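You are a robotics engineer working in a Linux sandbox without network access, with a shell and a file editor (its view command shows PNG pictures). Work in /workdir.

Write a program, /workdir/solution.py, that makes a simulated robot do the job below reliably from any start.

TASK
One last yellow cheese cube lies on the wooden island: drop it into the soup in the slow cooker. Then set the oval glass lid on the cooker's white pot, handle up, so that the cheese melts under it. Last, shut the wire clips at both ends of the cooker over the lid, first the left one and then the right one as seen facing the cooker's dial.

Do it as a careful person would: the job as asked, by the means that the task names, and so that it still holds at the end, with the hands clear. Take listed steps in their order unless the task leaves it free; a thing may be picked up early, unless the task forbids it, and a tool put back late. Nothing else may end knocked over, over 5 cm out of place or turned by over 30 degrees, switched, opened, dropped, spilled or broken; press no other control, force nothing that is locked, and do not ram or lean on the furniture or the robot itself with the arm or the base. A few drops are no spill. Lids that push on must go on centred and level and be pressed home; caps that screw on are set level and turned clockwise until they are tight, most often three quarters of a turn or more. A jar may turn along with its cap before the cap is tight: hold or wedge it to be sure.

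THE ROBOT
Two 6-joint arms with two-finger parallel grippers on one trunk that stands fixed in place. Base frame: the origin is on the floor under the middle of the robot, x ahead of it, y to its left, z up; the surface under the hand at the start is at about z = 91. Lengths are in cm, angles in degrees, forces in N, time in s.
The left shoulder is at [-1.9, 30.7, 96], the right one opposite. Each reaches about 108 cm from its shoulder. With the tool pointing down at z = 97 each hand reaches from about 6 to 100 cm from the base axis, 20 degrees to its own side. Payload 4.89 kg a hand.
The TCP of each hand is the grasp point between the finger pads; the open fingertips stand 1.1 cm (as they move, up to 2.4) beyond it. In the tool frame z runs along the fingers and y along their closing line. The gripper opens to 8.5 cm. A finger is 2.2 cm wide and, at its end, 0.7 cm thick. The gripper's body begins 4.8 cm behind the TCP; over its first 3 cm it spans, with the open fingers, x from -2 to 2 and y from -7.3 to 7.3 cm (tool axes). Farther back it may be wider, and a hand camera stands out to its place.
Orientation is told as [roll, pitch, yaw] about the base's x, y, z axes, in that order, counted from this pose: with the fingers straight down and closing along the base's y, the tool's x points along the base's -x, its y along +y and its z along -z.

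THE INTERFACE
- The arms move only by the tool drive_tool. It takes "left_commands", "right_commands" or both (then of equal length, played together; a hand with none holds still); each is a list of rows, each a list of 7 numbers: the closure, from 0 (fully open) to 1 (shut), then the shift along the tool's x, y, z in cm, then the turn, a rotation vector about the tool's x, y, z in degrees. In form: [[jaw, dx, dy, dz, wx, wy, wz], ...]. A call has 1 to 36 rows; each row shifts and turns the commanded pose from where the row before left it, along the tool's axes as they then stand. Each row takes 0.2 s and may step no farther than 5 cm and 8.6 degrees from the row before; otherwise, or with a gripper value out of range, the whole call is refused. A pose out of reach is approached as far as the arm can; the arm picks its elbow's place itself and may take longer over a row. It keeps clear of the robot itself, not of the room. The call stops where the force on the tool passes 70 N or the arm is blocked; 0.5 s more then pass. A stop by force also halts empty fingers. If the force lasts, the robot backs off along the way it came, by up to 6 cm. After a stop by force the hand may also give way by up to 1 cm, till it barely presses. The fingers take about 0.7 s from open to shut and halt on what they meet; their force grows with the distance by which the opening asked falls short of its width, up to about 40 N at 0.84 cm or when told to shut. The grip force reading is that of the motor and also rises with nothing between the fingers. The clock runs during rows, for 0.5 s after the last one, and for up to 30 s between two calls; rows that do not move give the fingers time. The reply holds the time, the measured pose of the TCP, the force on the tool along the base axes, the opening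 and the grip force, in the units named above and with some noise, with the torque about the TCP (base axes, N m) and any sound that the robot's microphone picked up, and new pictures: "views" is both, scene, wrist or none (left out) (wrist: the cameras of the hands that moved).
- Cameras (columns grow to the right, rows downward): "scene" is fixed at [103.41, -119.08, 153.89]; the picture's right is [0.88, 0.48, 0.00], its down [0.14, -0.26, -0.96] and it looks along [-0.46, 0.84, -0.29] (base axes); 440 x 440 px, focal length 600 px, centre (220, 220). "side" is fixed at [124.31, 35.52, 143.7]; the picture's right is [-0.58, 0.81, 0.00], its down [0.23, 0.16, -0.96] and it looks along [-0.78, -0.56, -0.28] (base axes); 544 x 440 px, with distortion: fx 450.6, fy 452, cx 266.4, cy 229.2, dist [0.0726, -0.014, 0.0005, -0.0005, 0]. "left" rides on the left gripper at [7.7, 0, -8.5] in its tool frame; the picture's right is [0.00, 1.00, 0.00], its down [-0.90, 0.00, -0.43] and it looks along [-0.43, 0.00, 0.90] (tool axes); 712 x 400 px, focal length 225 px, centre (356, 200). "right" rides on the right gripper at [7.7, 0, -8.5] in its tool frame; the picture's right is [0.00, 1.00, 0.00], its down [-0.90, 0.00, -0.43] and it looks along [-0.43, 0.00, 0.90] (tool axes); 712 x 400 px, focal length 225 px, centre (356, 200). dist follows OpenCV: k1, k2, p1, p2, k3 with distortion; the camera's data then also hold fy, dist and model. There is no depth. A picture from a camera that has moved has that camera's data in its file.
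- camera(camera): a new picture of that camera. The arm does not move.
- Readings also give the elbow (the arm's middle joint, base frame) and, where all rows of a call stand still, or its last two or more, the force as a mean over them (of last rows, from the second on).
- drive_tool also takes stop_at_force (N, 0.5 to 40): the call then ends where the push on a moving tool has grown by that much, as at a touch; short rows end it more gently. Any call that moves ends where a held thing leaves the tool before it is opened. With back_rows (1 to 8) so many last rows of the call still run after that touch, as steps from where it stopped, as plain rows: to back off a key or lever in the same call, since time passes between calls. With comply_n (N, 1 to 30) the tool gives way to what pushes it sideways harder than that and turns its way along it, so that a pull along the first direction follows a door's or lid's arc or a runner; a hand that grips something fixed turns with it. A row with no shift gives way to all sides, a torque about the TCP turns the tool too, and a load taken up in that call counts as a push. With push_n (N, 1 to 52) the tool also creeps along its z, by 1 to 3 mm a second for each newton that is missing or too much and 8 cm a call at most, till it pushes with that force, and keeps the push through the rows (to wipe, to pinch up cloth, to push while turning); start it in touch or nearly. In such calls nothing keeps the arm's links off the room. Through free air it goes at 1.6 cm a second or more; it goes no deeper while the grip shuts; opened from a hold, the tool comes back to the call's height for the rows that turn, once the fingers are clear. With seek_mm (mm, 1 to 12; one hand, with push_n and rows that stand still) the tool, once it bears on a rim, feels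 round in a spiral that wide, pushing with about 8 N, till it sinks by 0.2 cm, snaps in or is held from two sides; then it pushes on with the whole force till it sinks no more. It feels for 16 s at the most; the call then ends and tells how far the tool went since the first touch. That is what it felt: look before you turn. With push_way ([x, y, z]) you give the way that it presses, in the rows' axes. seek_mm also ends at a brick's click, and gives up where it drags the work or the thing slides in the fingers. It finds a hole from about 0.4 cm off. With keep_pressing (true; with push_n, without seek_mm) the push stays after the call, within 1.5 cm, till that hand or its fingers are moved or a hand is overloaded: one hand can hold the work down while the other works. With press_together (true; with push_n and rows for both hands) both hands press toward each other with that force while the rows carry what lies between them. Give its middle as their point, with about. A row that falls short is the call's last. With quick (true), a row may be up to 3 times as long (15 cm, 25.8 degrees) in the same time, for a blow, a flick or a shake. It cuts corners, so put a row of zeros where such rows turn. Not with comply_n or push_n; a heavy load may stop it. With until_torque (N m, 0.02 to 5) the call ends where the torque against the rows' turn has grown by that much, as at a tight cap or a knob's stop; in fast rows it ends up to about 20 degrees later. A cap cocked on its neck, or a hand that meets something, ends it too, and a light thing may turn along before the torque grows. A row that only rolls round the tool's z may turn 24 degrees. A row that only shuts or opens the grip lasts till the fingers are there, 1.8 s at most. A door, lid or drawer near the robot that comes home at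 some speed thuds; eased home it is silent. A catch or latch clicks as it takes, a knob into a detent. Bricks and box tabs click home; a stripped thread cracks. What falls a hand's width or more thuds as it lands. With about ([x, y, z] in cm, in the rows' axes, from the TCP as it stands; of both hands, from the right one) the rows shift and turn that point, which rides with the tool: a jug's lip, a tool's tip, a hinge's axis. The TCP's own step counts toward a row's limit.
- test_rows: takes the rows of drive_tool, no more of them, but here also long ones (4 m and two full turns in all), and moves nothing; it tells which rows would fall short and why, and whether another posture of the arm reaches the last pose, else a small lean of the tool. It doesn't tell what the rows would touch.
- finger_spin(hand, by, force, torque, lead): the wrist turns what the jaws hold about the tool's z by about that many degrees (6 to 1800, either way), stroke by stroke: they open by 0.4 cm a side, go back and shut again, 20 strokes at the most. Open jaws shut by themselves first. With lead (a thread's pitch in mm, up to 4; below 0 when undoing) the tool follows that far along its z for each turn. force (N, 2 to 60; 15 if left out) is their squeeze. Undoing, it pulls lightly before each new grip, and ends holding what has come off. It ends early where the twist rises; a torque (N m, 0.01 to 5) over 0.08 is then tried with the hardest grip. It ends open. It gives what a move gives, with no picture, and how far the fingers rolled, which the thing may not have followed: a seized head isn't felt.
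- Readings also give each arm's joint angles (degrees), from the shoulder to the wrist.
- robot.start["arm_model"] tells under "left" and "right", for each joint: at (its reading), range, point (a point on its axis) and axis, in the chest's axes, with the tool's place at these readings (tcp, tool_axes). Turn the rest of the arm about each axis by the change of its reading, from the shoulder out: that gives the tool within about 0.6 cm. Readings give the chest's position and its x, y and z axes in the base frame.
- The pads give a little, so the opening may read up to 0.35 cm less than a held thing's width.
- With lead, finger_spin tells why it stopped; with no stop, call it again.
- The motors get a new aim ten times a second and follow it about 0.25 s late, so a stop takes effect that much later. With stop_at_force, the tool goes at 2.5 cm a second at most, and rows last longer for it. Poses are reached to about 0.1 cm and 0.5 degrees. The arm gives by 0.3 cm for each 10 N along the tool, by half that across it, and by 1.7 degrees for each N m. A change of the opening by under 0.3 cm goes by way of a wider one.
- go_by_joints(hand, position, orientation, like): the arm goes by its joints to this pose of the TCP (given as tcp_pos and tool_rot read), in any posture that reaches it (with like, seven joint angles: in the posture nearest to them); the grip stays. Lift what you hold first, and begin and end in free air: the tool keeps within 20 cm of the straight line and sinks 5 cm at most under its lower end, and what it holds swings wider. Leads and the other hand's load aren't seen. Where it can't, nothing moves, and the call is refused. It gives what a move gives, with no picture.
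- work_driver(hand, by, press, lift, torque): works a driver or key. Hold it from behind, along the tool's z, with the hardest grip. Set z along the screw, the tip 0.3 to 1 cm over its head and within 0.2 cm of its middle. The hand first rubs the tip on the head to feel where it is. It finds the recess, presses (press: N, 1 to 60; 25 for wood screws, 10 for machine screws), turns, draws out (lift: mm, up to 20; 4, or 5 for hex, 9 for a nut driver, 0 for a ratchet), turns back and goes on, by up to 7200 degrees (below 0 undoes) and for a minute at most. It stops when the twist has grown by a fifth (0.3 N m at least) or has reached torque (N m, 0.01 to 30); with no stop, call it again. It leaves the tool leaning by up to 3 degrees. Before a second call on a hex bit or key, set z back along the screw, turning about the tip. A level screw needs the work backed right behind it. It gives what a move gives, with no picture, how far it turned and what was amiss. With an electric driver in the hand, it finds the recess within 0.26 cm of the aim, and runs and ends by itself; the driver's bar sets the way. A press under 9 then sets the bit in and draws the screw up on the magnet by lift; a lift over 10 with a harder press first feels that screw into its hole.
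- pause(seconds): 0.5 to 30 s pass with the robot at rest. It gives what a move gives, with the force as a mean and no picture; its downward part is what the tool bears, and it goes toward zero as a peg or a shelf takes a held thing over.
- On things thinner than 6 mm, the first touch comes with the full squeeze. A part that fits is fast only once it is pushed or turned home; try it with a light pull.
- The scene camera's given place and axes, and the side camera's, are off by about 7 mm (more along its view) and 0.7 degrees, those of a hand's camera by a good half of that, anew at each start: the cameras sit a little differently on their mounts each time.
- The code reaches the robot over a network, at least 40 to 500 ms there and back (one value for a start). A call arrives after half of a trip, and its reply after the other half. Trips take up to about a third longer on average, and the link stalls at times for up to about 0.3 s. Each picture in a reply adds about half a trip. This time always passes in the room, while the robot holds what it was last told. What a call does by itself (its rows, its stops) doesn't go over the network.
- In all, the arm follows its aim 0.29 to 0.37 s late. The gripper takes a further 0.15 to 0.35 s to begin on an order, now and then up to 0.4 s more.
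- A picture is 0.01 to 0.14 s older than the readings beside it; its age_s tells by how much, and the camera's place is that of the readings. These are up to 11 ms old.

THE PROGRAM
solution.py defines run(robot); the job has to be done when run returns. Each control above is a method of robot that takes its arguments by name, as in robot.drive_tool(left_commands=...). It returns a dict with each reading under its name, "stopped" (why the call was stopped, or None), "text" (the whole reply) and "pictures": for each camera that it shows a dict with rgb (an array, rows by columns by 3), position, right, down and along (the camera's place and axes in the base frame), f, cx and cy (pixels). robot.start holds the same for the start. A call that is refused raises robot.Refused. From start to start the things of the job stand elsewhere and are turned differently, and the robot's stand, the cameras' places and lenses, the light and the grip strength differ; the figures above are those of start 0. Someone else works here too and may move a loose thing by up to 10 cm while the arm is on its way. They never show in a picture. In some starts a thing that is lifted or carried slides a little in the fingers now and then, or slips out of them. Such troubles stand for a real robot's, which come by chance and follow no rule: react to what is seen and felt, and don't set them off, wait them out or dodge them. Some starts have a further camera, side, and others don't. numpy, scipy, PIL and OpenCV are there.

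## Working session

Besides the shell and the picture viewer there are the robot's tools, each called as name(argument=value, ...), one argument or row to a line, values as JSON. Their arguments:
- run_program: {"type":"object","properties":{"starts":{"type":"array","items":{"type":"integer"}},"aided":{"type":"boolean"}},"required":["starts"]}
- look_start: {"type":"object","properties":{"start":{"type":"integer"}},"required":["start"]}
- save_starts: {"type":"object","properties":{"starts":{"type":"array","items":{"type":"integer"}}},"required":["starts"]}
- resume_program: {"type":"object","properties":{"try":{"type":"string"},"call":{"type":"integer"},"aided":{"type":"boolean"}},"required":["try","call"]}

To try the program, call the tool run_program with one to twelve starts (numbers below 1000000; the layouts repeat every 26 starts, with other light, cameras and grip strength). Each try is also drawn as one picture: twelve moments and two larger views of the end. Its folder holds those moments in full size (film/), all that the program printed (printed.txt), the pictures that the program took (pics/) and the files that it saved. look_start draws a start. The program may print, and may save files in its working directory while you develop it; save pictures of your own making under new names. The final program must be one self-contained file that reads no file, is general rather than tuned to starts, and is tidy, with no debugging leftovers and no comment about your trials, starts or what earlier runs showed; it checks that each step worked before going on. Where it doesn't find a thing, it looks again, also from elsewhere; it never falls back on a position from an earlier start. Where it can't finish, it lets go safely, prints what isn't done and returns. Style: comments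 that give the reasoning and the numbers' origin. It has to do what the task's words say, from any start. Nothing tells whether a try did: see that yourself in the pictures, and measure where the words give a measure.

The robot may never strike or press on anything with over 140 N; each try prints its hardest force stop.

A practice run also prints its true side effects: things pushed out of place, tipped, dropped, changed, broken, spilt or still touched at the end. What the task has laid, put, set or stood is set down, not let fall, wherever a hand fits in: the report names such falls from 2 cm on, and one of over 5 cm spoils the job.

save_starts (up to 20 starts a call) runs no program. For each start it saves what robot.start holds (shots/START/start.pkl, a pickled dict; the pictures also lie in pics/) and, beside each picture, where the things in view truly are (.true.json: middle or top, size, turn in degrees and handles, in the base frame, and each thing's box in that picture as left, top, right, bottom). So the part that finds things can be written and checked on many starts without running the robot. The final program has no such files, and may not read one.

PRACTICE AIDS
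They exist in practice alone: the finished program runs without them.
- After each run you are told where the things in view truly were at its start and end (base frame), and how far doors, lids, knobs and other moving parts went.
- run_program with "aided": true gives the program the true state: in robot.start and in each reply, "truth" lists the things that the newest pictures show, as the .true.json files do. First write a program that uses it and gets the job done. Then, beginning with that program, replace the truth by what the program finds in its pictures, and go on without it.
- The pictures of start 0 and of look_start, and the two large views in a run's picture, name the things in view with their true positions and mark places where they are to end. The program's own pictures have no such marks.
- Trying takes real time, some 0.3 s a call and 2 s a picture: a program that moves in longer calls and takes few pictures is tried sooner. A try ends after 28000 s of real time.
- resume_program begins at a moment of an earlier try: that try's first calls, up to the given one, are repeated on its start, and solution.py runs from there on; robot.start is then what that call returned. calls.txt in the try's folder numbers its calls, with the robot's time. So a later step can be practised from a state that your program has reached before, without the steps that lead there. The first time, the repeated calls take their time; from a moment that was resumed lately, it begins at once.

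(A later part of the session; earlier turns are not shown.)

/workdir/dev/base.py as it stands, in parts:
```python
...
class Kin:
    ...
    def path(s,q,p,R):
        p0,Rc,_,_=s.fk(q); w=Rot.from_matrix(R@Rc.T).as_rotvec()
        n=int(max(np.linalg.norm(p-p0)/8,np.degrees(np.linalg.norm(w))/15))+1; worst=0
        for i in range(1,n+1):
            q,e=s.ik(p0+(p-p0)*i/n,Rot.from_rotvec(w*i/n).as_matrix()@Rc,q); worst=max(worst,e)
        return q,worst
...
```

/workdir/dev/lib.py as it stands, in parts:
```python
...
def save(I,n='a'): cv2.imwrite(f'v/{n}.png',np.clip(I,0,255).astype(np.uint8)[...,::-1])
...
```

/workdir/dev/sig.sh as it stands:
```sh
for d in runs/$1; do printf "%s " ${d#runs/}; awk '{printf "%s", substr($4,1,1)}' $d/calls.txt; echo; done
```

View /tmp/slip.png

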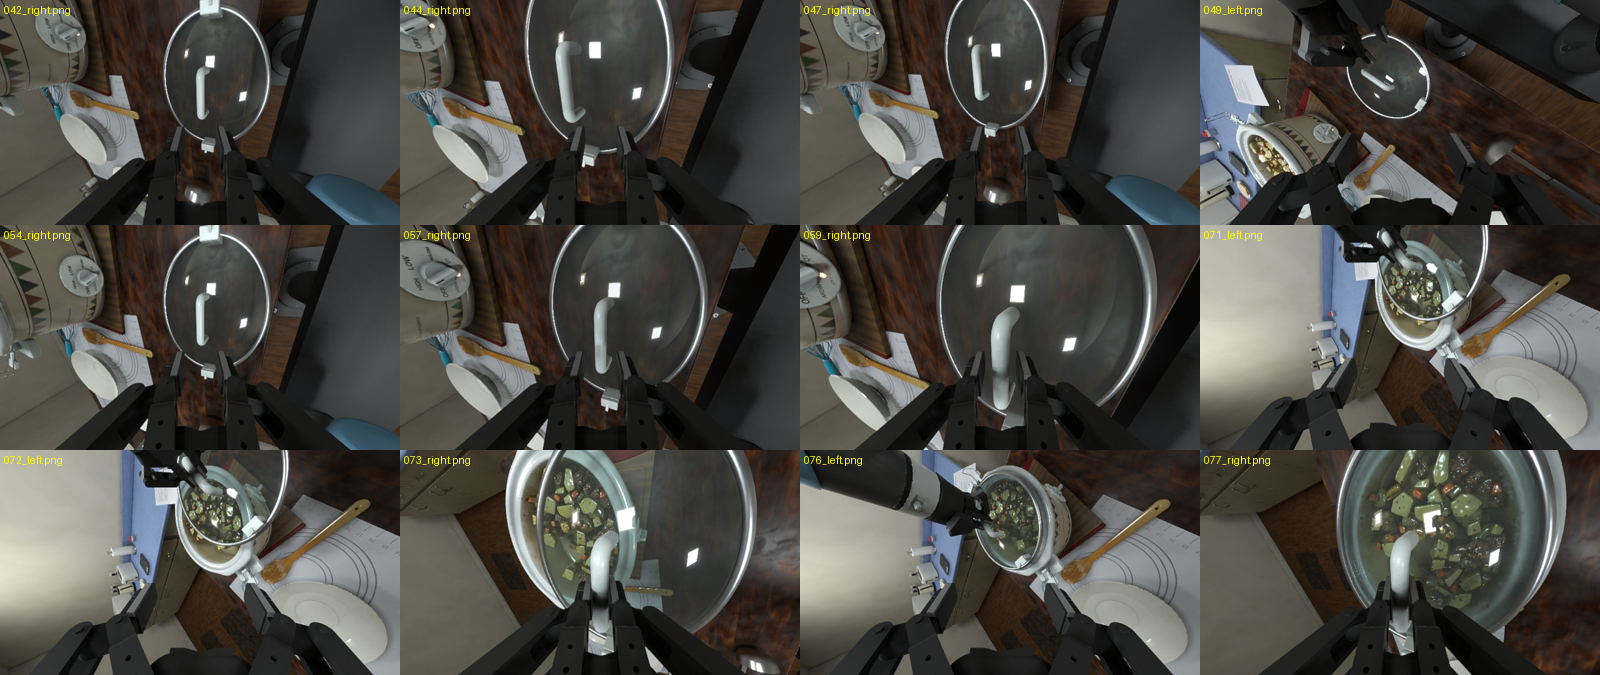

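run_program(
  starts=[310007,421118,532229,643340,754451,865562,976673,187784,298895,409906,510017,621128],
)

```text
start 310007: the program ran to its end; ended at 197 s after 83 calls; force stops 0; side effects: none; picture: runs/030_start310007/film.png
truly, at the start (base frame, cm): cheese cube middle [45.5, -17.3, 91.8], turned -170.0 degrees; stoneware crock middle [80.0, 0.0, 105.5], turned -104.0 degrees; glass lid middle [40.7, 12.3, 94.8], turned -84.0 degrees; crock rim top [80.0, 0.0, 111.8], turned -104.0 degrees; left lid clip middle [84.8, 21.6, 111.1], turned to 16.0 degrees (shut 90.0, open 16.0); right lid clip middle [73.7, -21.2, 111.1], turned to 16.0 degrees (shut 90.0, open 16.0); beef crumble middle [70.3, -5.6, 109.3], turned -104.0 degrees; beef crumble middle [71.7, -7.4, 109.6], turned -104.0 degrees
truly, at the end (base frame, cm): cheese cube middle [86.2, 2.7, 100.1], turned 61.0 degrees; stoneware crock middle [80.0, 0.0, 105.5], turned -104.0 degrees; glass lid middle [79.9, 0.0, 115.5], turned -104.0 degrees; crock rim top [80.0, 0.0, 111.8], turned -104.0 degrees; left lid clip middle [84.1, 18.4, 113.8], turned to 90.0 degrees (shut 90.0, open 16.0); right lid clip middle [74.5, -18.1, 113.8], turned to 90.0 degrees (shut 90.0, open 16.0)
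truly, parts that move: left lid clip turns from 90 (shut) to 16 (open) degrees: 16 at the start, 16 to 90 on the way, 90 at the end; right lid clip turns from 90 (shut) to 16 (open) degrees: 16 at the start, 16 to 90 on the way, 90 at the end; heat dial turns from 0 (shut) to 180 (open) degrees: 60 at the start, 60 to 60 on the way, 60 at the end
Done: cheese in the soup.
Done: lid on the pot.
Done: left clip shut.
Done: right clip shut.

start 421118: the program ran to its end; ended at 253 s after 101 calls; force stops 0; side effects: none; picture: runs/030_start421118/film.png
truly, at the start (base frame, cm): cheese cube middle [76.2, -28.9, 91.8], turned -76.0 degrees; stoneware crock middle [90.0, 0.0, 105.5], turned -104.0 degrees; glass lid middle [49.7, 17.6, 94.8], turned -7.0 degrees; crock rim top [90.0, 0.0, 111.8], turned -104.0 degrees; left lid clip middle [94.8, 21.6, 111.1], turned to 16.0 degrees (shut 90.0, open 16.0); right lid clip middle [83.7, -21.2, 111.1], turned to 16.0 degrees (shut 90.0, open 16.0)
truly, at the end (base frame, cm): cheese cube middle [92.4, -0.9, 100.0], turned -35.0 degrees; stoneware crock middle [90.0, 0.0, 105.5], turned -104.0 degrees; glass lid middle [90.1, 0.0, 115.5], turned -104.0 degrees; crock rim top [90.0, 0.0, 111.8], turned -104.0 degrees; left lid clip middle [94.1, 18.4, 113.8], turned to 90.0 degrees (shut 90.0, open 16.0); right lid clip middle [84.5, -18.1, 113.8], turned to 90.0 degrees (shut 90.0, open 16.0)
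truly, parts that move: left lid clip turns from 90 (shut) to 16 (open) degrees: 16 at the start, 16 to 90 on the way, 90 at the end; right lid clip turns from 90 (shut) to 16 (open) degrees: 16 at the start, 16 to 90 on the way, 90 at the end; heat dial turns from 0 (shut) to 180 (open) degrees: 60 at the start, 60 to 60 on the way, 60 at the end
Done: cheese in the soup.
Done: lid on the pot.
Done: left clip shut.
Done: right clip shut.

start 532229: the program ran to its end; ended at 190 s after 87 calls; force stops 0; side effects: none; picture: runs/030_start532229/film.png
truly, at the start (base frame, cm): cheese cube middle [45.5, -17.3, 91.8], turned -170.0 degrees; stoneware crock middle [80.0, 0.0, 105.5], turned -104.0 degrees; glass lid middle [40.7, 12.3, 94.8], turned -84.0 degrees; crock rim top [80.0, 0.0, 111.8], turned -104.0 degrees; left lid clip middle [84.8, 21.6, 111.1], turned to 16.0 degrees (shut 90.0, open 16.0); right lid clip middle [73.7, -21.2, 111.1], turned to 16.0 degrees (shut 90.0, open 16.0); melting cheese piece middle [70.3, 2.8, 109.3], turned -104.0 degrees; celery piece middle [71.4, 2.9, 109.4], turned -104.0 degrees; beef crumble middle [70.3, -0.7, 109.6], turned -104.0 degrees; potato chunk middle [70.3, -2.3, 109.3], turned -104.0 degrees; potato chunk middle [73.3, 4.8, 109.7], turned -104.0 degrees; beef crumble middle [72.2, 0.2, 109.8], turned -104.0 degrees; potato chunk middle [71.1, -0.9, 107.2], turned -104.0 degrees; melting cheese piece middle [73.2, 1.0, 109.5], turned -104.0 degrees; beef crumble middle [70.3, -5.6, 109.3], turned -104.0 degrees; beef crumble middle [73.7, 2.3, 109.6], turned -104.0 degrees
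truly, at the end (base frame, cm): cheese cube middle [85.9, 2.4, 100.1], turned 56.0 degrees; stoneware crock middle [80.0, 0.0, 105.5], turned -104.0 degrees; glass lid middle [80.1, 0.1, 115.5], turned -104.0 degrees; crock rim top [80.0, 0.0, 111.8], turned -104.0 degrees; left lid clip middle [84.1, 18.4, 113.8], turned to 90.0 degrees (shut 90.0, open 16.0); right lid clip middle [74.5, -18.1, 113.8], turned to 90.0 degrees (shut 90.0, open 16.0)
truly, parts that move: left lid clip turns from 90 (shut) to 16 (open) degrees: 16 at the start, 16 to 90 on the way, 90 at the end; right lid clip turns from 90 (shut) to 16 (open) degrees: 16 at the start, 16 to 90 on the way, 90 at the end; heat dial turns from 0 (shut) to 180 (open) degrees: 60 at the start, 60 to 60 on the way, 60 at the end
Done: cheese in the soup.
Done: lid on the pot.
Done: left clip shut.
Done: right clip shut.

start 643340: the program ran to its end; ended at 215 s after 91 calls; force stops 0; side effects: none; picture: runs/030_start643340/film.png
truly, at the start (base frame, cm): cheese cube middle [76.2, -28.9, 91.8], turned -76.0 degrees; stoneware crock middle [90.0, 0.0, 105.5], turned -104.0 degrees; glass lid middle [49.7, 17.6, 94.8], turned -7.0 degrees; crock rim top [90.0, 0.0, 111.8], turned -104.0 degrees; left lid clip middle [94.8, 21.6, 111.1], turned to 16.0 degrees (shut 90.0, open 16.0); right lid clip middle [83.7, -21.2, 111.1], turned to 16.0 degrees (shut 90.0, open 16.0)
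truly, at the end (base frame, cm): cheese cube middle [94.2, 3.9, 100.0], turned 131.0 degrees; stoneware crock middle [90.0, 0.0, 105.5], turned -104.0 degrees; glass lid middle [89.9, 0.0, 115.5], turned -104.0 degrees; crock rim top [90.0, 0.0, 111.8], turned -104.0 degrees; left lid clip middle [94.1, 18.4, 113.8], turned to 90.0 degrees (shut 90.0, open 16.0); right lid clip middle [84.5, -18.1, 113.8], turned to 90.0 degrees (shut 90.0, open 16.0)
truly, parts that move: left lid clip turns from 90 (shut) to 16 (open) degrees: 16 at the start, 16 to 90 on the way, 90 at the end; right lid clip turns from 90 (shut) to 16 (open) degrees: 16 at the start, 16 to 90 on the way, 90 at the end; heat dial turns from 0 (shut) to 180 (open) degrees: 60 at the start, 60 to 60 on the way, 60 at the end
Done: cheese in the soup.
Done: lid on the pot.
Done: left clip shut.
Done: right clip shut.

start 754451: the program ran to its end; ended at 171 s after 82 calls; force stops 0; side effects: none; picture: runs/030_start754451/film.png
truly, at the start (base frame, cm): cheese cube middle [45.5, -17.3, 91.8], turned -170.0 degrees; stoneware crock middle [80.0, 0.0, 105.5], turned -104.0 degrees; glass lid middle [40.7, 12.3, 94.8], turned -84.0 degrees; crock rim top [80.0, 0.0, 111.8], turned -104.0 degrees; left lid clip middle [84.8, 21.6, 111.1], turned to 16.0 degrees (shut 90.0, open 16.0); right lid clip middle [73.7, -21.2, 111.1], turned to 16.0 degrees (shut 90.0, open 16.0); beef crumble middle [70.3, -0.7, 109.6], turned -104.0 degrees; beef crumble middle [72.8, -8.2, 109.9], turned -104.0 degrees; beef crumble middle [73.8, -9.8, 109.9], turned -104.0 degrees
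truly, at the end (base frame, cm): cheese cube middle [86.0, 2.2, 100.1], turned 54.0 degrees; stoneware crock middle [80.0, 0.0, 105.5], turned -104.0 degrees; glass lid middle [80.1, 0.0, 115.5], turned -104.0 degrees; crock rim top [80.0, 0.0, 111.8], turned -104.0 degrees; left lid clip middle [84.1, 18.4, 113.8], turned to 90.0 degrees (shut 90.0, open 16.0); right lid clip middle [74.5, -18.1, 113.8], turned to 90.0 degrees (shut 90.0, open 16.0)
truly, parts that move: left lid clip turns from 90 (shut) to 16 (open) degrees: 16 at the start, 16 to 90 on the way, 90 at the end; right lid clip turns from 90 (shut) to 16 (open) degrees: 16 at the start, 16 to 90 on the way, 90 at the end; heat dial turns from 0 (shut) to 180 (open) degrees: 60 at the start, 60 to 60 on the way, 60 at the end
Done: cheese in the soup.
Done: lid on the pot.
Done: left clip shut.
Done: right clip shut.

start 865562: the program ran to its end; ended at 184 s after 79 calls; force stops 0; side effects: none; picture: runs/030_start865562/film.png
truly, at the start (base frame, cm): cheese cube middle [76.2, -28.9, 91.8], turned -76.0 degrees; stoneware crock middle [90.0, 0.0, 105.5], turned -104.0 degrees; glass lid middle [49.7, 17.6, 94.8], turned -7.0 degrees; crock rim top [90.0, 0.0, 111.8], turned -104.0 degrees; left lid clip middle [94.8, 21.6, 111.1], turned to 16.0 degrees (shut 90.0, open 16.0); right lid clip middle [83.7, -21.2, 111.1], turned to 16.0 degrees (shut 90.0, open 16.0)
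truly, at the end (base frame, cm): cheese cube middle [95.2, 3.4, 100.1], turned 61.0 degrees; stoneware crock middle [90.0, 0.0, 105.5], turned -104.0 degrees; glass lid middle [90.0, 0.0, 115.5], turned -104.0 degrees; crock rim top [90.0, 0.0, 111.8], turned -104.0 degrees; left lid clip middle [94.1, 18.4, 113.8], turned to 90.0 degrees (shut 90.0, open 16.0); right lid clip middle [84.5, -18.1, 113.8], turned to 90.0 degrees (shut 90.0, open 16.0)
truly, parts that move: left lid clip turns from 90 (shut) to 16 (open) degrees: 16 at the start, 16 to 90 on the way, 90 at the end; right lid clip turns from 90 (shut) to 16 (open) degrees: 16 at the start, 16 to 90 on the way, 90 at the end; heat dial turns from 0 (shut) to 180 (open) degrees: 60 at the start, 60 to 60 on the way, 60 at the end
Done: cheese in the soup.
Done: lid on the pot.
Done: left clip shut.
Done: right clip shut.

start 976673: the program ran to its end; ended at 176 s after 81 calls; force stops 0; side effects: none; picture: runs/030_start976673/film.png
truly, at the start (base frame, cm): cheese cube middle [45.5, -17.3, 91.8], turned -170.0 degrees; stoneware crock middle [80.0, 0.0, 105.5], turned -104.0 degrees; glass lid middle [40.7, 12.3, 94.8], turned -84.0 degrees; crock rim top [80.0, 0.0, 111.8], turned -104.0 degrees; left lid clip middle [84.8, 21.6, 111.1], turned to 16.0 degrees (shut 90.0, open 16.0); right lid clip middle [73.7, -21.2, 111.1], turned to 16.0 degrees (shut 90.0, open 16.0); beef crumble middle [70.3, -5.6, 109.3], turned -104.0 degrees; beef crumble middle [71.7, -7.4, 109.6], turned -104.0 degrees; potato chunk middle [70.3, -2.3, 109.3], turned -104.0 degrees; beef crumble middle [70.3, -0.7, 109.6], turned -104.0 degrees; beef crumble middle [72.8, -8.2,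 109.9], turned -104.0 degrees; beef crumble middle [73.8, -9.8, 109.9], turned -104.0 degrees; melting cheese piece middle [70.3, 2.8, 109.3], turned -104.0 degrees; potato chunk middle [72.7, -2.8, 109.3], turned -104.0 degrees; potato chunk middle [73.6, -5.8, 109.4], turned -104.0 degrees; beef crumble middle [72.2, 0.2, 109.8], turned -104.0 degrees
truly, at the end (base frame, cm): cheese cube middle [85.7, 2.3, 100.1], turned 56.0 degrees; stoneware crock middle [80.0, 0.0, 105.5], turned -104.0 degrees; glass lid middle [79.9, 0.1, 115.5], turned -104.0 degrees; crock rim top [80.0, 0.0, 111.8], turned -104.0 degrees; left lid clip middle [84.1, 18.4, 113.8], turned to 90.0 degrees (shut 90.0, open 16.0); right lid clip middle [74.5, -18.1, 113.8], turned to 90.0 degrees (shut 90.0, open 16.0)
truly, parts that move: left lid clip turns from 90 (shut) to 16 (open) degrees: 16 at the start, 16 to 90 on the way, 90 at the end; right lid clip turns from 90 (shut) to 16 (open) degrees: 16 at the start, 16 to 90 on the way, 90 at the end; heat dial turns from 0 (shut) to 180 (open) degrees: 60 at the start, 60 to 60 on the way, 60 at the end
Done: cheese in the soup.
Done: lid on the pot.
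Done: left clip shut.
Done: right clip shut.

start 187784: the program ran to its end; ended at 168 s after 81 calls; force stops 0; side effects: none; picture: runs/030_start187784/film.png
truly, at the start (base frame, cm): cheese cube middle [48.7, -36.5, 91.8], turned -85.0 degrees; stoneware crock middle [80.0, -30.0, 105.5], turned -104.0 degrees; glass lid middle [39.4, -14.0, 94.8], turned 94.0 degrees; crock rim top [80.0, -30.0, 111.8], turned -104.0 degrees; left lid clip middle [84.8, -8.4, 111.1], turned to 16.0 degrees (shut 90.0, open 16.0); right lid clip middle [73.7, -51.2, 111.1], turned to 16.0 degrees (shut 90.0, open 16.0)
truly, at the end (base frame, cm): cheese cube middle [85.9, -27.4, 100.1], turned 55.0 degrees; stoneware crock middle [80.0, -30.0, 105.5], turned -104.0 degrees; glass lid middle [80.1, -30.0, 115.5], turned -104.0 degrees; crock rim top [80.0, -30.0, 111.8], turned -104.0 degrees; left lid clip middle [84.1, -11.6, 113.8], turned to 90.0 degrees (shut 90.0, open 16.0); right lid clip middle [74.5, -48.1, 113.8], turned to 90.0 degrees (shut 90.0, open 16.0)
truly, parts that move: left lid clip turns from 90 (shut) to 16 (open) degrees: 16 at the start, 16 to 90 on the way, 90 at the end; right lid clip turns from 90 (shut) to 16 (open) degrees: 16 at the start, 16 to 90 on the way, 90 at the end; heat dial turns from 0 (shut) to 180 (open) degrees: 60 at the start, 60 to 60 on the way, 60 at the end
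Done: cheese in the soup.
Done: lid on the pot.
Done: left clip shut.
Done: right clip shut.

start 298895: the program ran to its end; ended at 163 s after 83 calls; force stops 0; side effects: none; picture: runs/030_start298895/film.png
truly, at the start (base frame, cm): cheese cube middle [35.9, -25.6, 91.8], turned 74.0 degrees; stoneware crock middle [70.0, -10.0, 105.5], turned -104.0 degrees; glass lid middle [31.7, 3.9, 94.8], turned -86.0 degrees; crock rim top [70.0, -10.0, 111.8], turned -104.0 degrees; left lid clip middle [74.8, 11.6, 111.1], turned to 16.0 degrees (shut 90.0, open 16.0); right lid clip middle [63.7, -31.2, 111.1], turned to 16.0 degrees (shut 90.0, open 16.0); beef crumble middle [60.3, -15.6, 109.3], turned -104.0 degrees; beef crumble middle [61.7, -17.4, 109.6], turned -104.0 degrees; beef crumble middle [62.8, -18.1, 109.9], turned -104.0 degrees; beef crumble middle [63.8, -19.8, 109.9], turned -104.0 degrees; potato chunk middle [60.3, -12.3, 109.3], turned -104.0 degrees; beef crumble middle [60.3, -10.7, 109.6], turned -104.0 degrees; melting cheese piece middle [60.3, -7.2, 109.3], turned -104.0 degrees; beef crumble middle [61.4, -5.5, 109.4], turned -104.0 degrees; potato chunk middle [63.6, -15.8, 109.4], turned -104.0 degrees; potato chunk middle [65.9, -20.4, 109.5], turned -104.0 degrees
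truly, at the end (base frame, cm): cheese cube middle [75.7, -7.4, 100.1], turned 63.0 degrees; stoneware crock middle [70.0, -10.0, 105.5], turned -104.0 degrees; glass lid middle [70.2, -10.0, 115.5], turned -104.0 degrees; crock rim top [70.0, -10.0, 111.8], turned -104.0 degrees; left lid clip middle [74.0, 8.4, 113.8], turned to 90.0 degrees (shut 90.0, open 16.0); right lid clip middle [64.5, -28.1, 113.8], turned to 90.0 degrees (shut 90.0, open 16.0)
truly, parts that move: left lid clip turns from 90 (shut) to 16 (open) degrees: 16 at the start, 16 to 90 on the way, 90 at the end; right lid clip turns from 90 (shut) to 16 (open) degrees: 16 at the start, 16 to 90 on the way, 90 at the end; heat dial turns from 0 (shut) to 180 (open) degrees: 60 at the start, 60 to 60 on the way, 60 at the end
Done: cheese in the soup.
Done: lid on the pot.
Done: left clip shut.
Done: right clip shut.

start 409906: the program ran to its end; ended at 162 s after 82 calls; force stops 0; side effects: none; picture: runs/030_start409906/film.png
truly, at the start (base frame, cm): cheese cube middle [41.5, -30.6, 91.8], turned -161.0 degrees; stoneware crock middle [70.0, -10.0, 105.5], turned -104.0 degrees; glass lid middle [31.0, 0.1, 94.8], turned 93.0 degrees; crock rim top [70.0, -10.0, 111.8], turned -104.0 degrees; left lid clip middle [74.8, 11.6, 111.1], turned to 16.0 degrees (shut 90.0, open 16.0); right lid clip middle [63.7, -31.2, 111.1], turned to 16.0 degrees (shut 90.0, open 16.0); melting cheese piece middle [61.7, -4.0, 109.4], turned -104.0 degrees; melting cheese piece middle [60.3, -7.2, 109.3], turned -104.0 degrees; beef crumble middle [61.4, -5.5, 109.4], turned -104.0 degrees; celery piece middle [61.4, -7.1, 109.4], turned -104.0 degrees; potato chunk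 middle [63.3, -5.2, 109.7], turned -104.0 degrees; potato chunk middle [65.1, -1.5, 109.5], turned -104.0 degrees; beef crumble middle [60.3, -10.7, 109.6], turned -104.0 degrees; beef crumble middle [62.2, -9.8, 109.8], turned -104.0 degrees; beef crumble middle [63.7, -7.7, 109.6], turned -104.0 degrees; potato chunk middle [60.3, -12.3, 109.3], turned -104.0 degrees
truly, at the end (base frame, cm): cheese cube middle [75.7, -7.1, 100.1], turned 59.0 degrees; stoneware crock middle [70.0, -10.0, 105.5], turned -104.0 degrees; glass lid middle [70.0, -9.9, 115.5], turned -104.0 degrees; crock rim top [70.0, -10.0, 111.8], turned -104.0 degrees; left lid clip middle [74.1, 8.4, 113.8], turned to 90.0 degrees (shut 90.0, open 16.0); right lid clip middle [64.5, -28.1, 113.8], turned to 90.0 degrees (shut 90.0, open 16.0)
truly, parts that move: left lid clip turns from 90 (shut) to 16 (open) degrees: 16 at the start, 16 to 90 on the way, 90 at the end; right lid clip turns from 90 (shut) to 16 (open) degrees: 16 at the start, 16 to 90 on the way, 90 at the end; heat dial turns from 0 (shut) to 180 (open) degrees: 60 at the start, 60 to 60 on the way, 60 at the end
Done: cheese in the soup.
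Done: lid on the pot.
Done: left clip shut.
Done: right clip shut.

start 510017: the program ran to its end; ended at 180 s after 80 calls; force stops 0; side effects: none; picture: runs/030_start510017/film.png
truly, at the start (base frame, cm): cheese cube middle [47.6, -19.8, 91.8], turned -67.0 degrees; stoneware crock middle [70.0, -10.0, 105.5], turned -104.0 degrees; glass lid middle [32.0, 7.0, 94.8], turned -90.0 degrees; crock rim top [70.0, -10.0, 111.8], turned -104.0 degrees; left lid clip middle [74.8, 11.6, 111.1], turned to 16.0 degrees (shut 90.0, open 16.0); right lid clip middle [63.7, -31.2, 111.1], turned to 16.0 degrees (shut 90.0, open 16.0); beef crumble middle [61.4, -5.5, 109.4], turned -104.0 degrees; melting cheese piece middle [60.3, -7.2, 109.3], turned -104.0 degrees; celery piece middle [61.4, -7.1, 109.4], turned -104.0 degrees; potato chunk middle [63.3, -5.2, 109.7], turned -104.0 degrees; potato chunk middle [65.1, -1.5, 109.5], turned -104.0 degrees; beef crumble middle [60.3, -15.6, 109.3], turned -104.0 degrees; beef crumble middle [60.3, -10.7, 109.6], turned -104.0 degrees; potato chunk middle [60.3, -12.3, 109.3], turned -104.0 degrees; beef crumble middle [61.7, -17.4, 109.6], turned -104.0 degrees; beef crumble middle [62.2, -9.8, 109.8], turned -104.0 degrees
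truly, at the end (base frame, cm): cheese cube middle [75.9, -7.5, 100.1], turned 66.0 degrees; stoneware crock middle [70.0, -10.0, 105.5], turned -104.0 degrees; glass lid middle [70.0, -10.0, 115.5], turned -104.0 degrees; crock rim top [70.0, -10.0, 111.8], turned -104.0 degrees; left lid clip middle [74.1, 8.4, 113.8], turned to 90.0 degrees (shut 90.0, open 16.0); right lid clip middle [64.5, -28.1, 113.8], turned to 90.0 degrees (shut 90.0, open 16.0)
truly, parts that move: left lid clip turns from 90 (shut) to 16 (open) degrees: 16 at the start, 16 to 90 on the way, 90 at the end; right lid clip turns from 90 (shut) to 16 (open) degrees: 16 at the start, 16 to 90 on the way, 90 at the end; heat dial turns from 0 (shut) to 180 (open) degrees: 60 at the start, 60 to 60 on the way, 60 at the end
Done: cheese in the soup.
Done: lid on the pot.
Done: left clip shut.
Done: right clip shut.

start 621128: the program ran to its end; ended at 199 s after 103 calls; force stops 0; side effects: none; picture: runs/030_start621128/film.png
truly, at the start (base frame, cm): cheese cube middle [28.3, -19.7, 91.8], turned -105.0 degrees; stoneware crock middle [70.0, -10.0, 105.5], turned -104.0 degrees; glass lid middle [32.1, 2.8, 94.8], turned 94.0 degrees; crock rim top [70.0, -10.0, 111.8], turned -104.0 degrees; left lid clip middle [74.8, 11.6, 111.1], turned to 16.0 degrees (shut 90.0, open 16.0); right lid clip middle [63.7, -31.2, 111.1], turned to 16.0 degrees (shut 90.0, open 16.0); potato chunk middle [60.3, -12.3, 109.3], turned -104.0 degrees; beef crumble middle [60.3, -10.7, 109.6], turned -104.0 degrees; beef crumble middle [61.7, -17.4, 109.6], turned -104.0 degrees; beef crumble middle [62.8, -18.2, 109.9], turned -104.0 degrees; beef crumble middle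 [62.2, -9.8, 109.8], turned -104.0 degrees; potato chunk middle [62.7, -12.8, 109.3], turned -104.0 degrees; beef crumble middle [63.8, -19.8, 109.9], turned -104.0 degrees; potato chunk middle [63.6, -15.8, 109.4], turned -104.0 degrees; melting cheese piece middle [63.2, -9.0, 109.5], turned -104.0 degrees; carrot piece middle [65.4, -18.2, 109.6], turned -104.0 degrees
truly, at the end (base frame, cm): cheese cube middle [75.7, -7.4, 100.1], turned 56.0 degrees; stoneware crock middle [70.0, -10.0, 105.5], turned -104.0 degrees; glass lid middle [70.1, -10.0, 115.5], turned -104.0 degrees; crock rim top [70.0, -10.0, 111.8], turned -104.0 degrees; left lid clip middle [74.1, 8.4, 113.8], turned to 90.0 degrees (shut 90.0, open 16.0); right lid clip middle [64.5, -28.1, 113.8], turned to 90.0 degrees (shut 90.0, open 16.0)
truly, parts that move: left lid clip turns from 90 (shut) to 16 (open) degrees: 16 at the start, 16 to 90 on the way, 90 at the end; right lid clip turns from 90 (shut) to 16 (open) degrees: 16 at the start, 16 to 90 on the way, 90 at the end; heat dial turns from 0 (shut) to 180 (open) degrees: 60 at the start, 60 to 60 on the way, 60 at the end
Done: cheese in the soup.
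Done: lid on the pot.
Done: left clip shut.
Done: right clip shut.
```

```bash
cd /workdir && sh dev/sig.sh '030*'; python3 - <<'E'
import glob,os
from PIL import Image, ImageDraw
ds=['030_start421118','030_start532229','030_start643340']
im=Image.new('RGB',(5*320,2*len(ds)*180))
for r,d in enumerate(ds):
    fs=[f for f in sorted(glob.glob(f'runs/{d}/pics/*.png')) if not os.path.basename(f).startswith('000')]
    print(d,[os.path.basename(f)[:-4] for f in fs])
    for i,f in enumerate(fs[6:16]):
        t=Image.open(f).convert('RGB').resize((320,180)); ImageDraw.Draw(t).text((4,4),d[9:]+' '+os.path.basename(f),fill=(255,255,0)); im.paste(t,(i%5*320,(2*r+i//5)*180))
im.save('/tmp/odd.png')
E
```

```text
030_start187784 dcdcdcdcdddcdcdcdddpdpcddddpddcdcdcddddpdpdcccdpccdddddddcdcddcdddddddddcdddddddd
030_start298895 dcdcdcdcdddcdcdcdddddpdpcddddpddcdcdcddddpdpdcccdpccdddddddcdcddcdddddddddcdddddddd
030_start310007 dcdcdcdcdddcdcdcdddddpdpcddddpddcdcdcddddpdpdcccdpccdddddddcdcddcdddddddddcdddddddd
030_start409906 dcdcdcdcdddcdcdcddddpdpcddddpddcdcdcddddpdpdcccdpccdddddddcdcddcdddddddddcdddddddd
030_start421118 dcdcdcdcdddcdcdcdddddpdpcddddpdddcdcdcddpdpdddcdcdddcdcdcddpdpdcccdpccdddddddcdcddcdddddddddcdddddddd
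030_start510017 dcdcdcdcdddcdcdcddpdpcddddpddcdcdcddddpdpdcccdpccdddddddcdcddcdddddddddcdddddddd
030_start532229 dcdcdcdcdddcdcdcdddddpdpcddddpddcdcdcddcdcdcdddpdpdcccdpccdddddcdcddcdddddddddcdddddddd
030_start621128 dcdcdcdcdddcdcdcddddpdpcddddpddcdcdcdddpdpdcccdpccddddddcdcdddcdcdcddddddddddddcdcddcdddddddddcdddddddd
030_start643340 dcdcdcdcdddcdcdcdddddpdpcddddpdddcdcdcddddpdpdcccdpccdddddpccddddddcdcddcdddddddddcdddddddd
030_start754451 dcdcdcdcdddcdcdcdddddpdpcddddpddcdcdcdddpdpdcccdpccdddddddcdcddcdddddddddcdddddddd
030_start865562 dcdcdcdcdddcdcdcddddpdpcddddpdddcdcdcddpdpdcccdpccdddddcdcddcdddddddddcdddddddd
030_start976673 dcdcdcdcdddcdcdcdddddpdpcddddpddcdcdcddddpdpdcccdpccdddddcdcddcdddddddddcdddddddd
030_start421118 ['002_left', '004_right', '008_left', '011_right', '017_right', '020_right', '023_right', '034_right', '046_left', '049_left', '051_left', '063_left', '065_right', '071_left', '073_left', '076_left', '084_right', '085_right', '086_left', '090_right', '091_left', '100_left', '102_right', '106_left', '119_right']
030_start532229 ['002_left', '004_right', '007_left', '009_right', '015_left', '017_left', '020_left', '031_left', '042_left', '044_left', '047_left', '051_left', '053_left', '056_left', '067_right', '068_right', '069_left', '072_right', '073_left', '081_left', '084_right', '087_left', '100_right']
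030_start643340 ['002_left', '004_right', '007_left', '010_right', '017_right', '019_right', '022_right', '033_right', '045_left', '048_left', '050_left', '062_right', '063_right', '064_left', '067_right', '068_left', '077_right', '078_left', '086_left', '089_right', '092_left', '105_right']
```

View /tmp/odd.png

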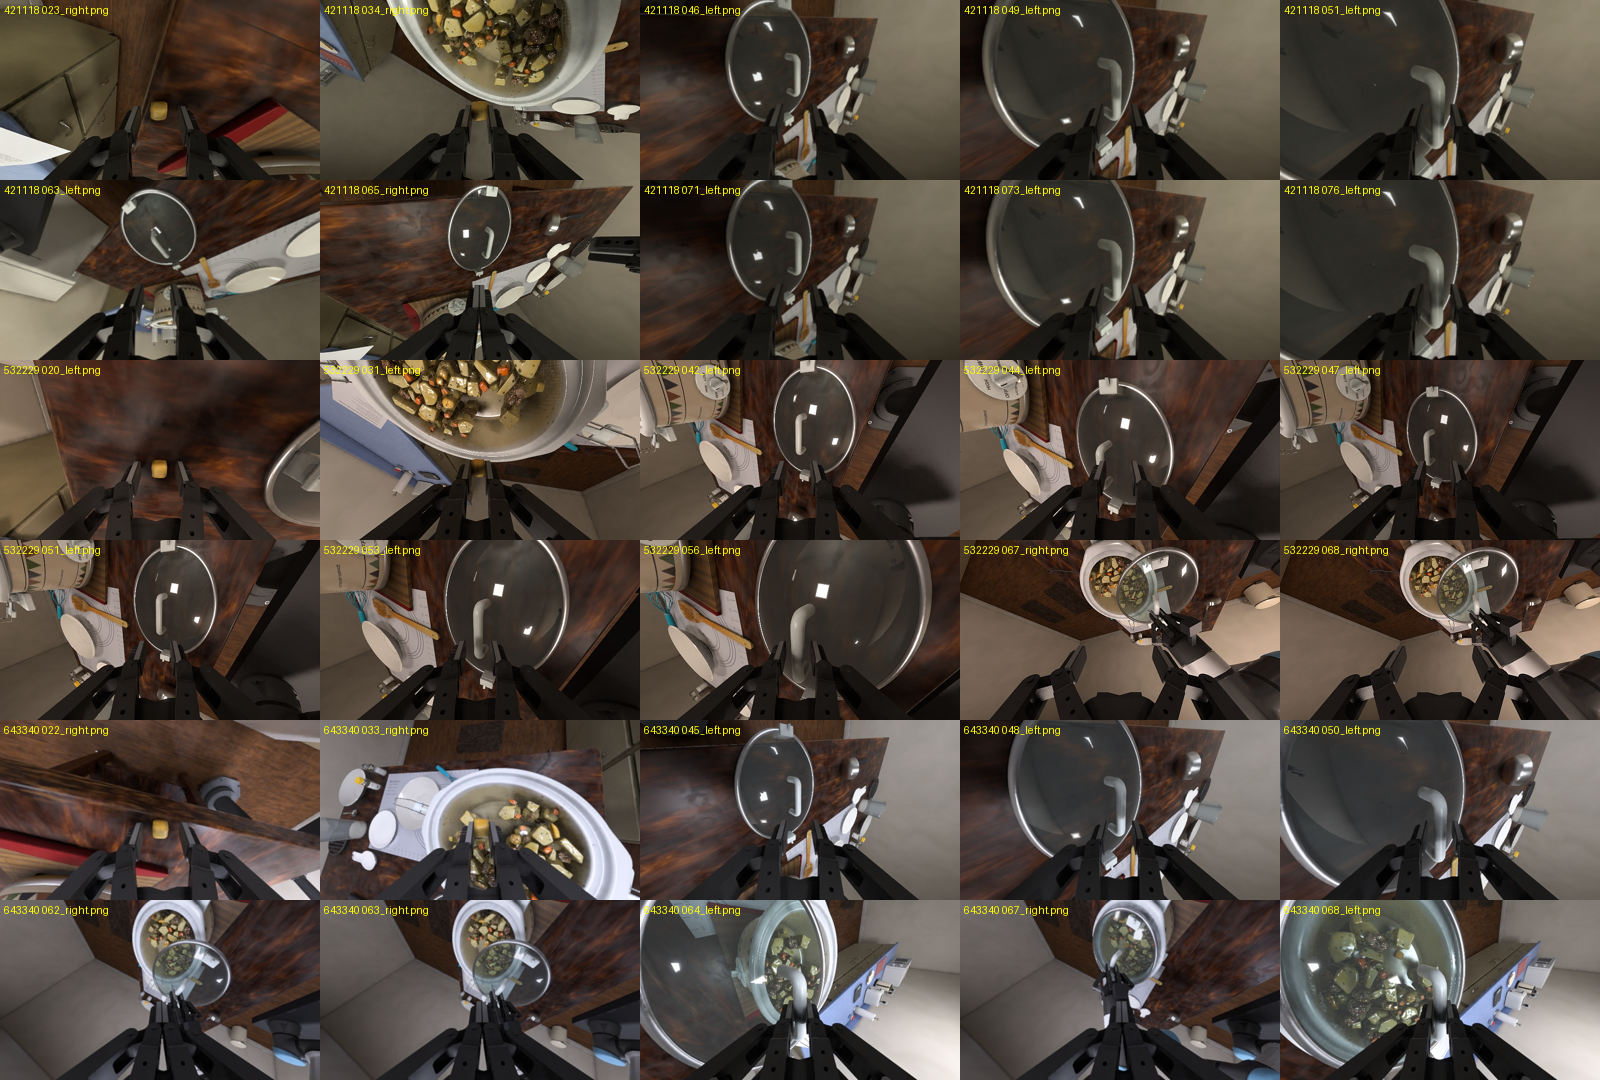

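```bash
cd /workdir && md5sum solution.py runs/030_start621128/solution.py runs/026_start2000/solution.py; grep -n -i "trial\|practice\|truth\|debug\|TODO\|start [0-9]\|earlier run" solution.py; grep -n "^import\|^from\|print(" solution.py; ls runs/030_start421118/film
```

```text
ca55ffa370d7688e8d85d1d832dee165  solution.py
ca55ffa370d7688e8d85d1d832dee165  runs/030_start621128/solution.py
ca55ffa370d7688e8d85d1d832dee165  runs/026_start2000/solution.py
7:import copy
8:import itertools
10:import cv2
11:import numpy as np
12:from scipy import ndimage
13:from scipy.spatial.transform import Rotation
1406:            print(f"Done: {steps.pop(0)[0]}.")
1408:        print(f"Stopped: {trouble}.  Not done: {', '.join(name for name, _ in steps)}.")
1412:        print(f"The hands stay where they are: {trouble}.")
00_0s.png
01_17s.png
02_40s.png
03_59s.png
04_81s.png
05_100s.png
06_121s.png
07_139s.png
08_170s.png
09_203s.png
10_226s.png
11_253s.png
```

View /workdir/runs/030_start421118/film.png

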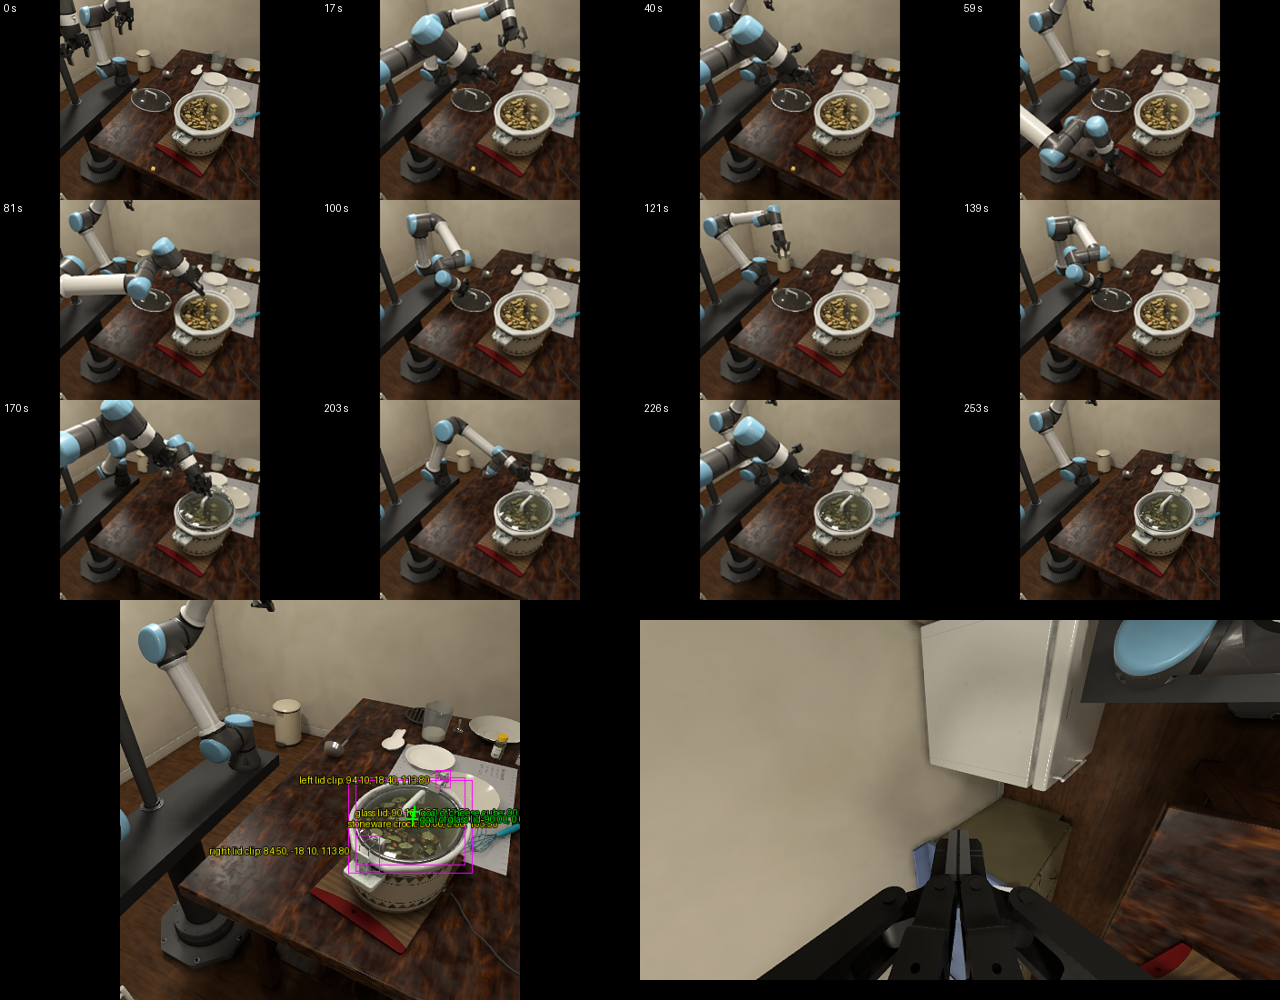

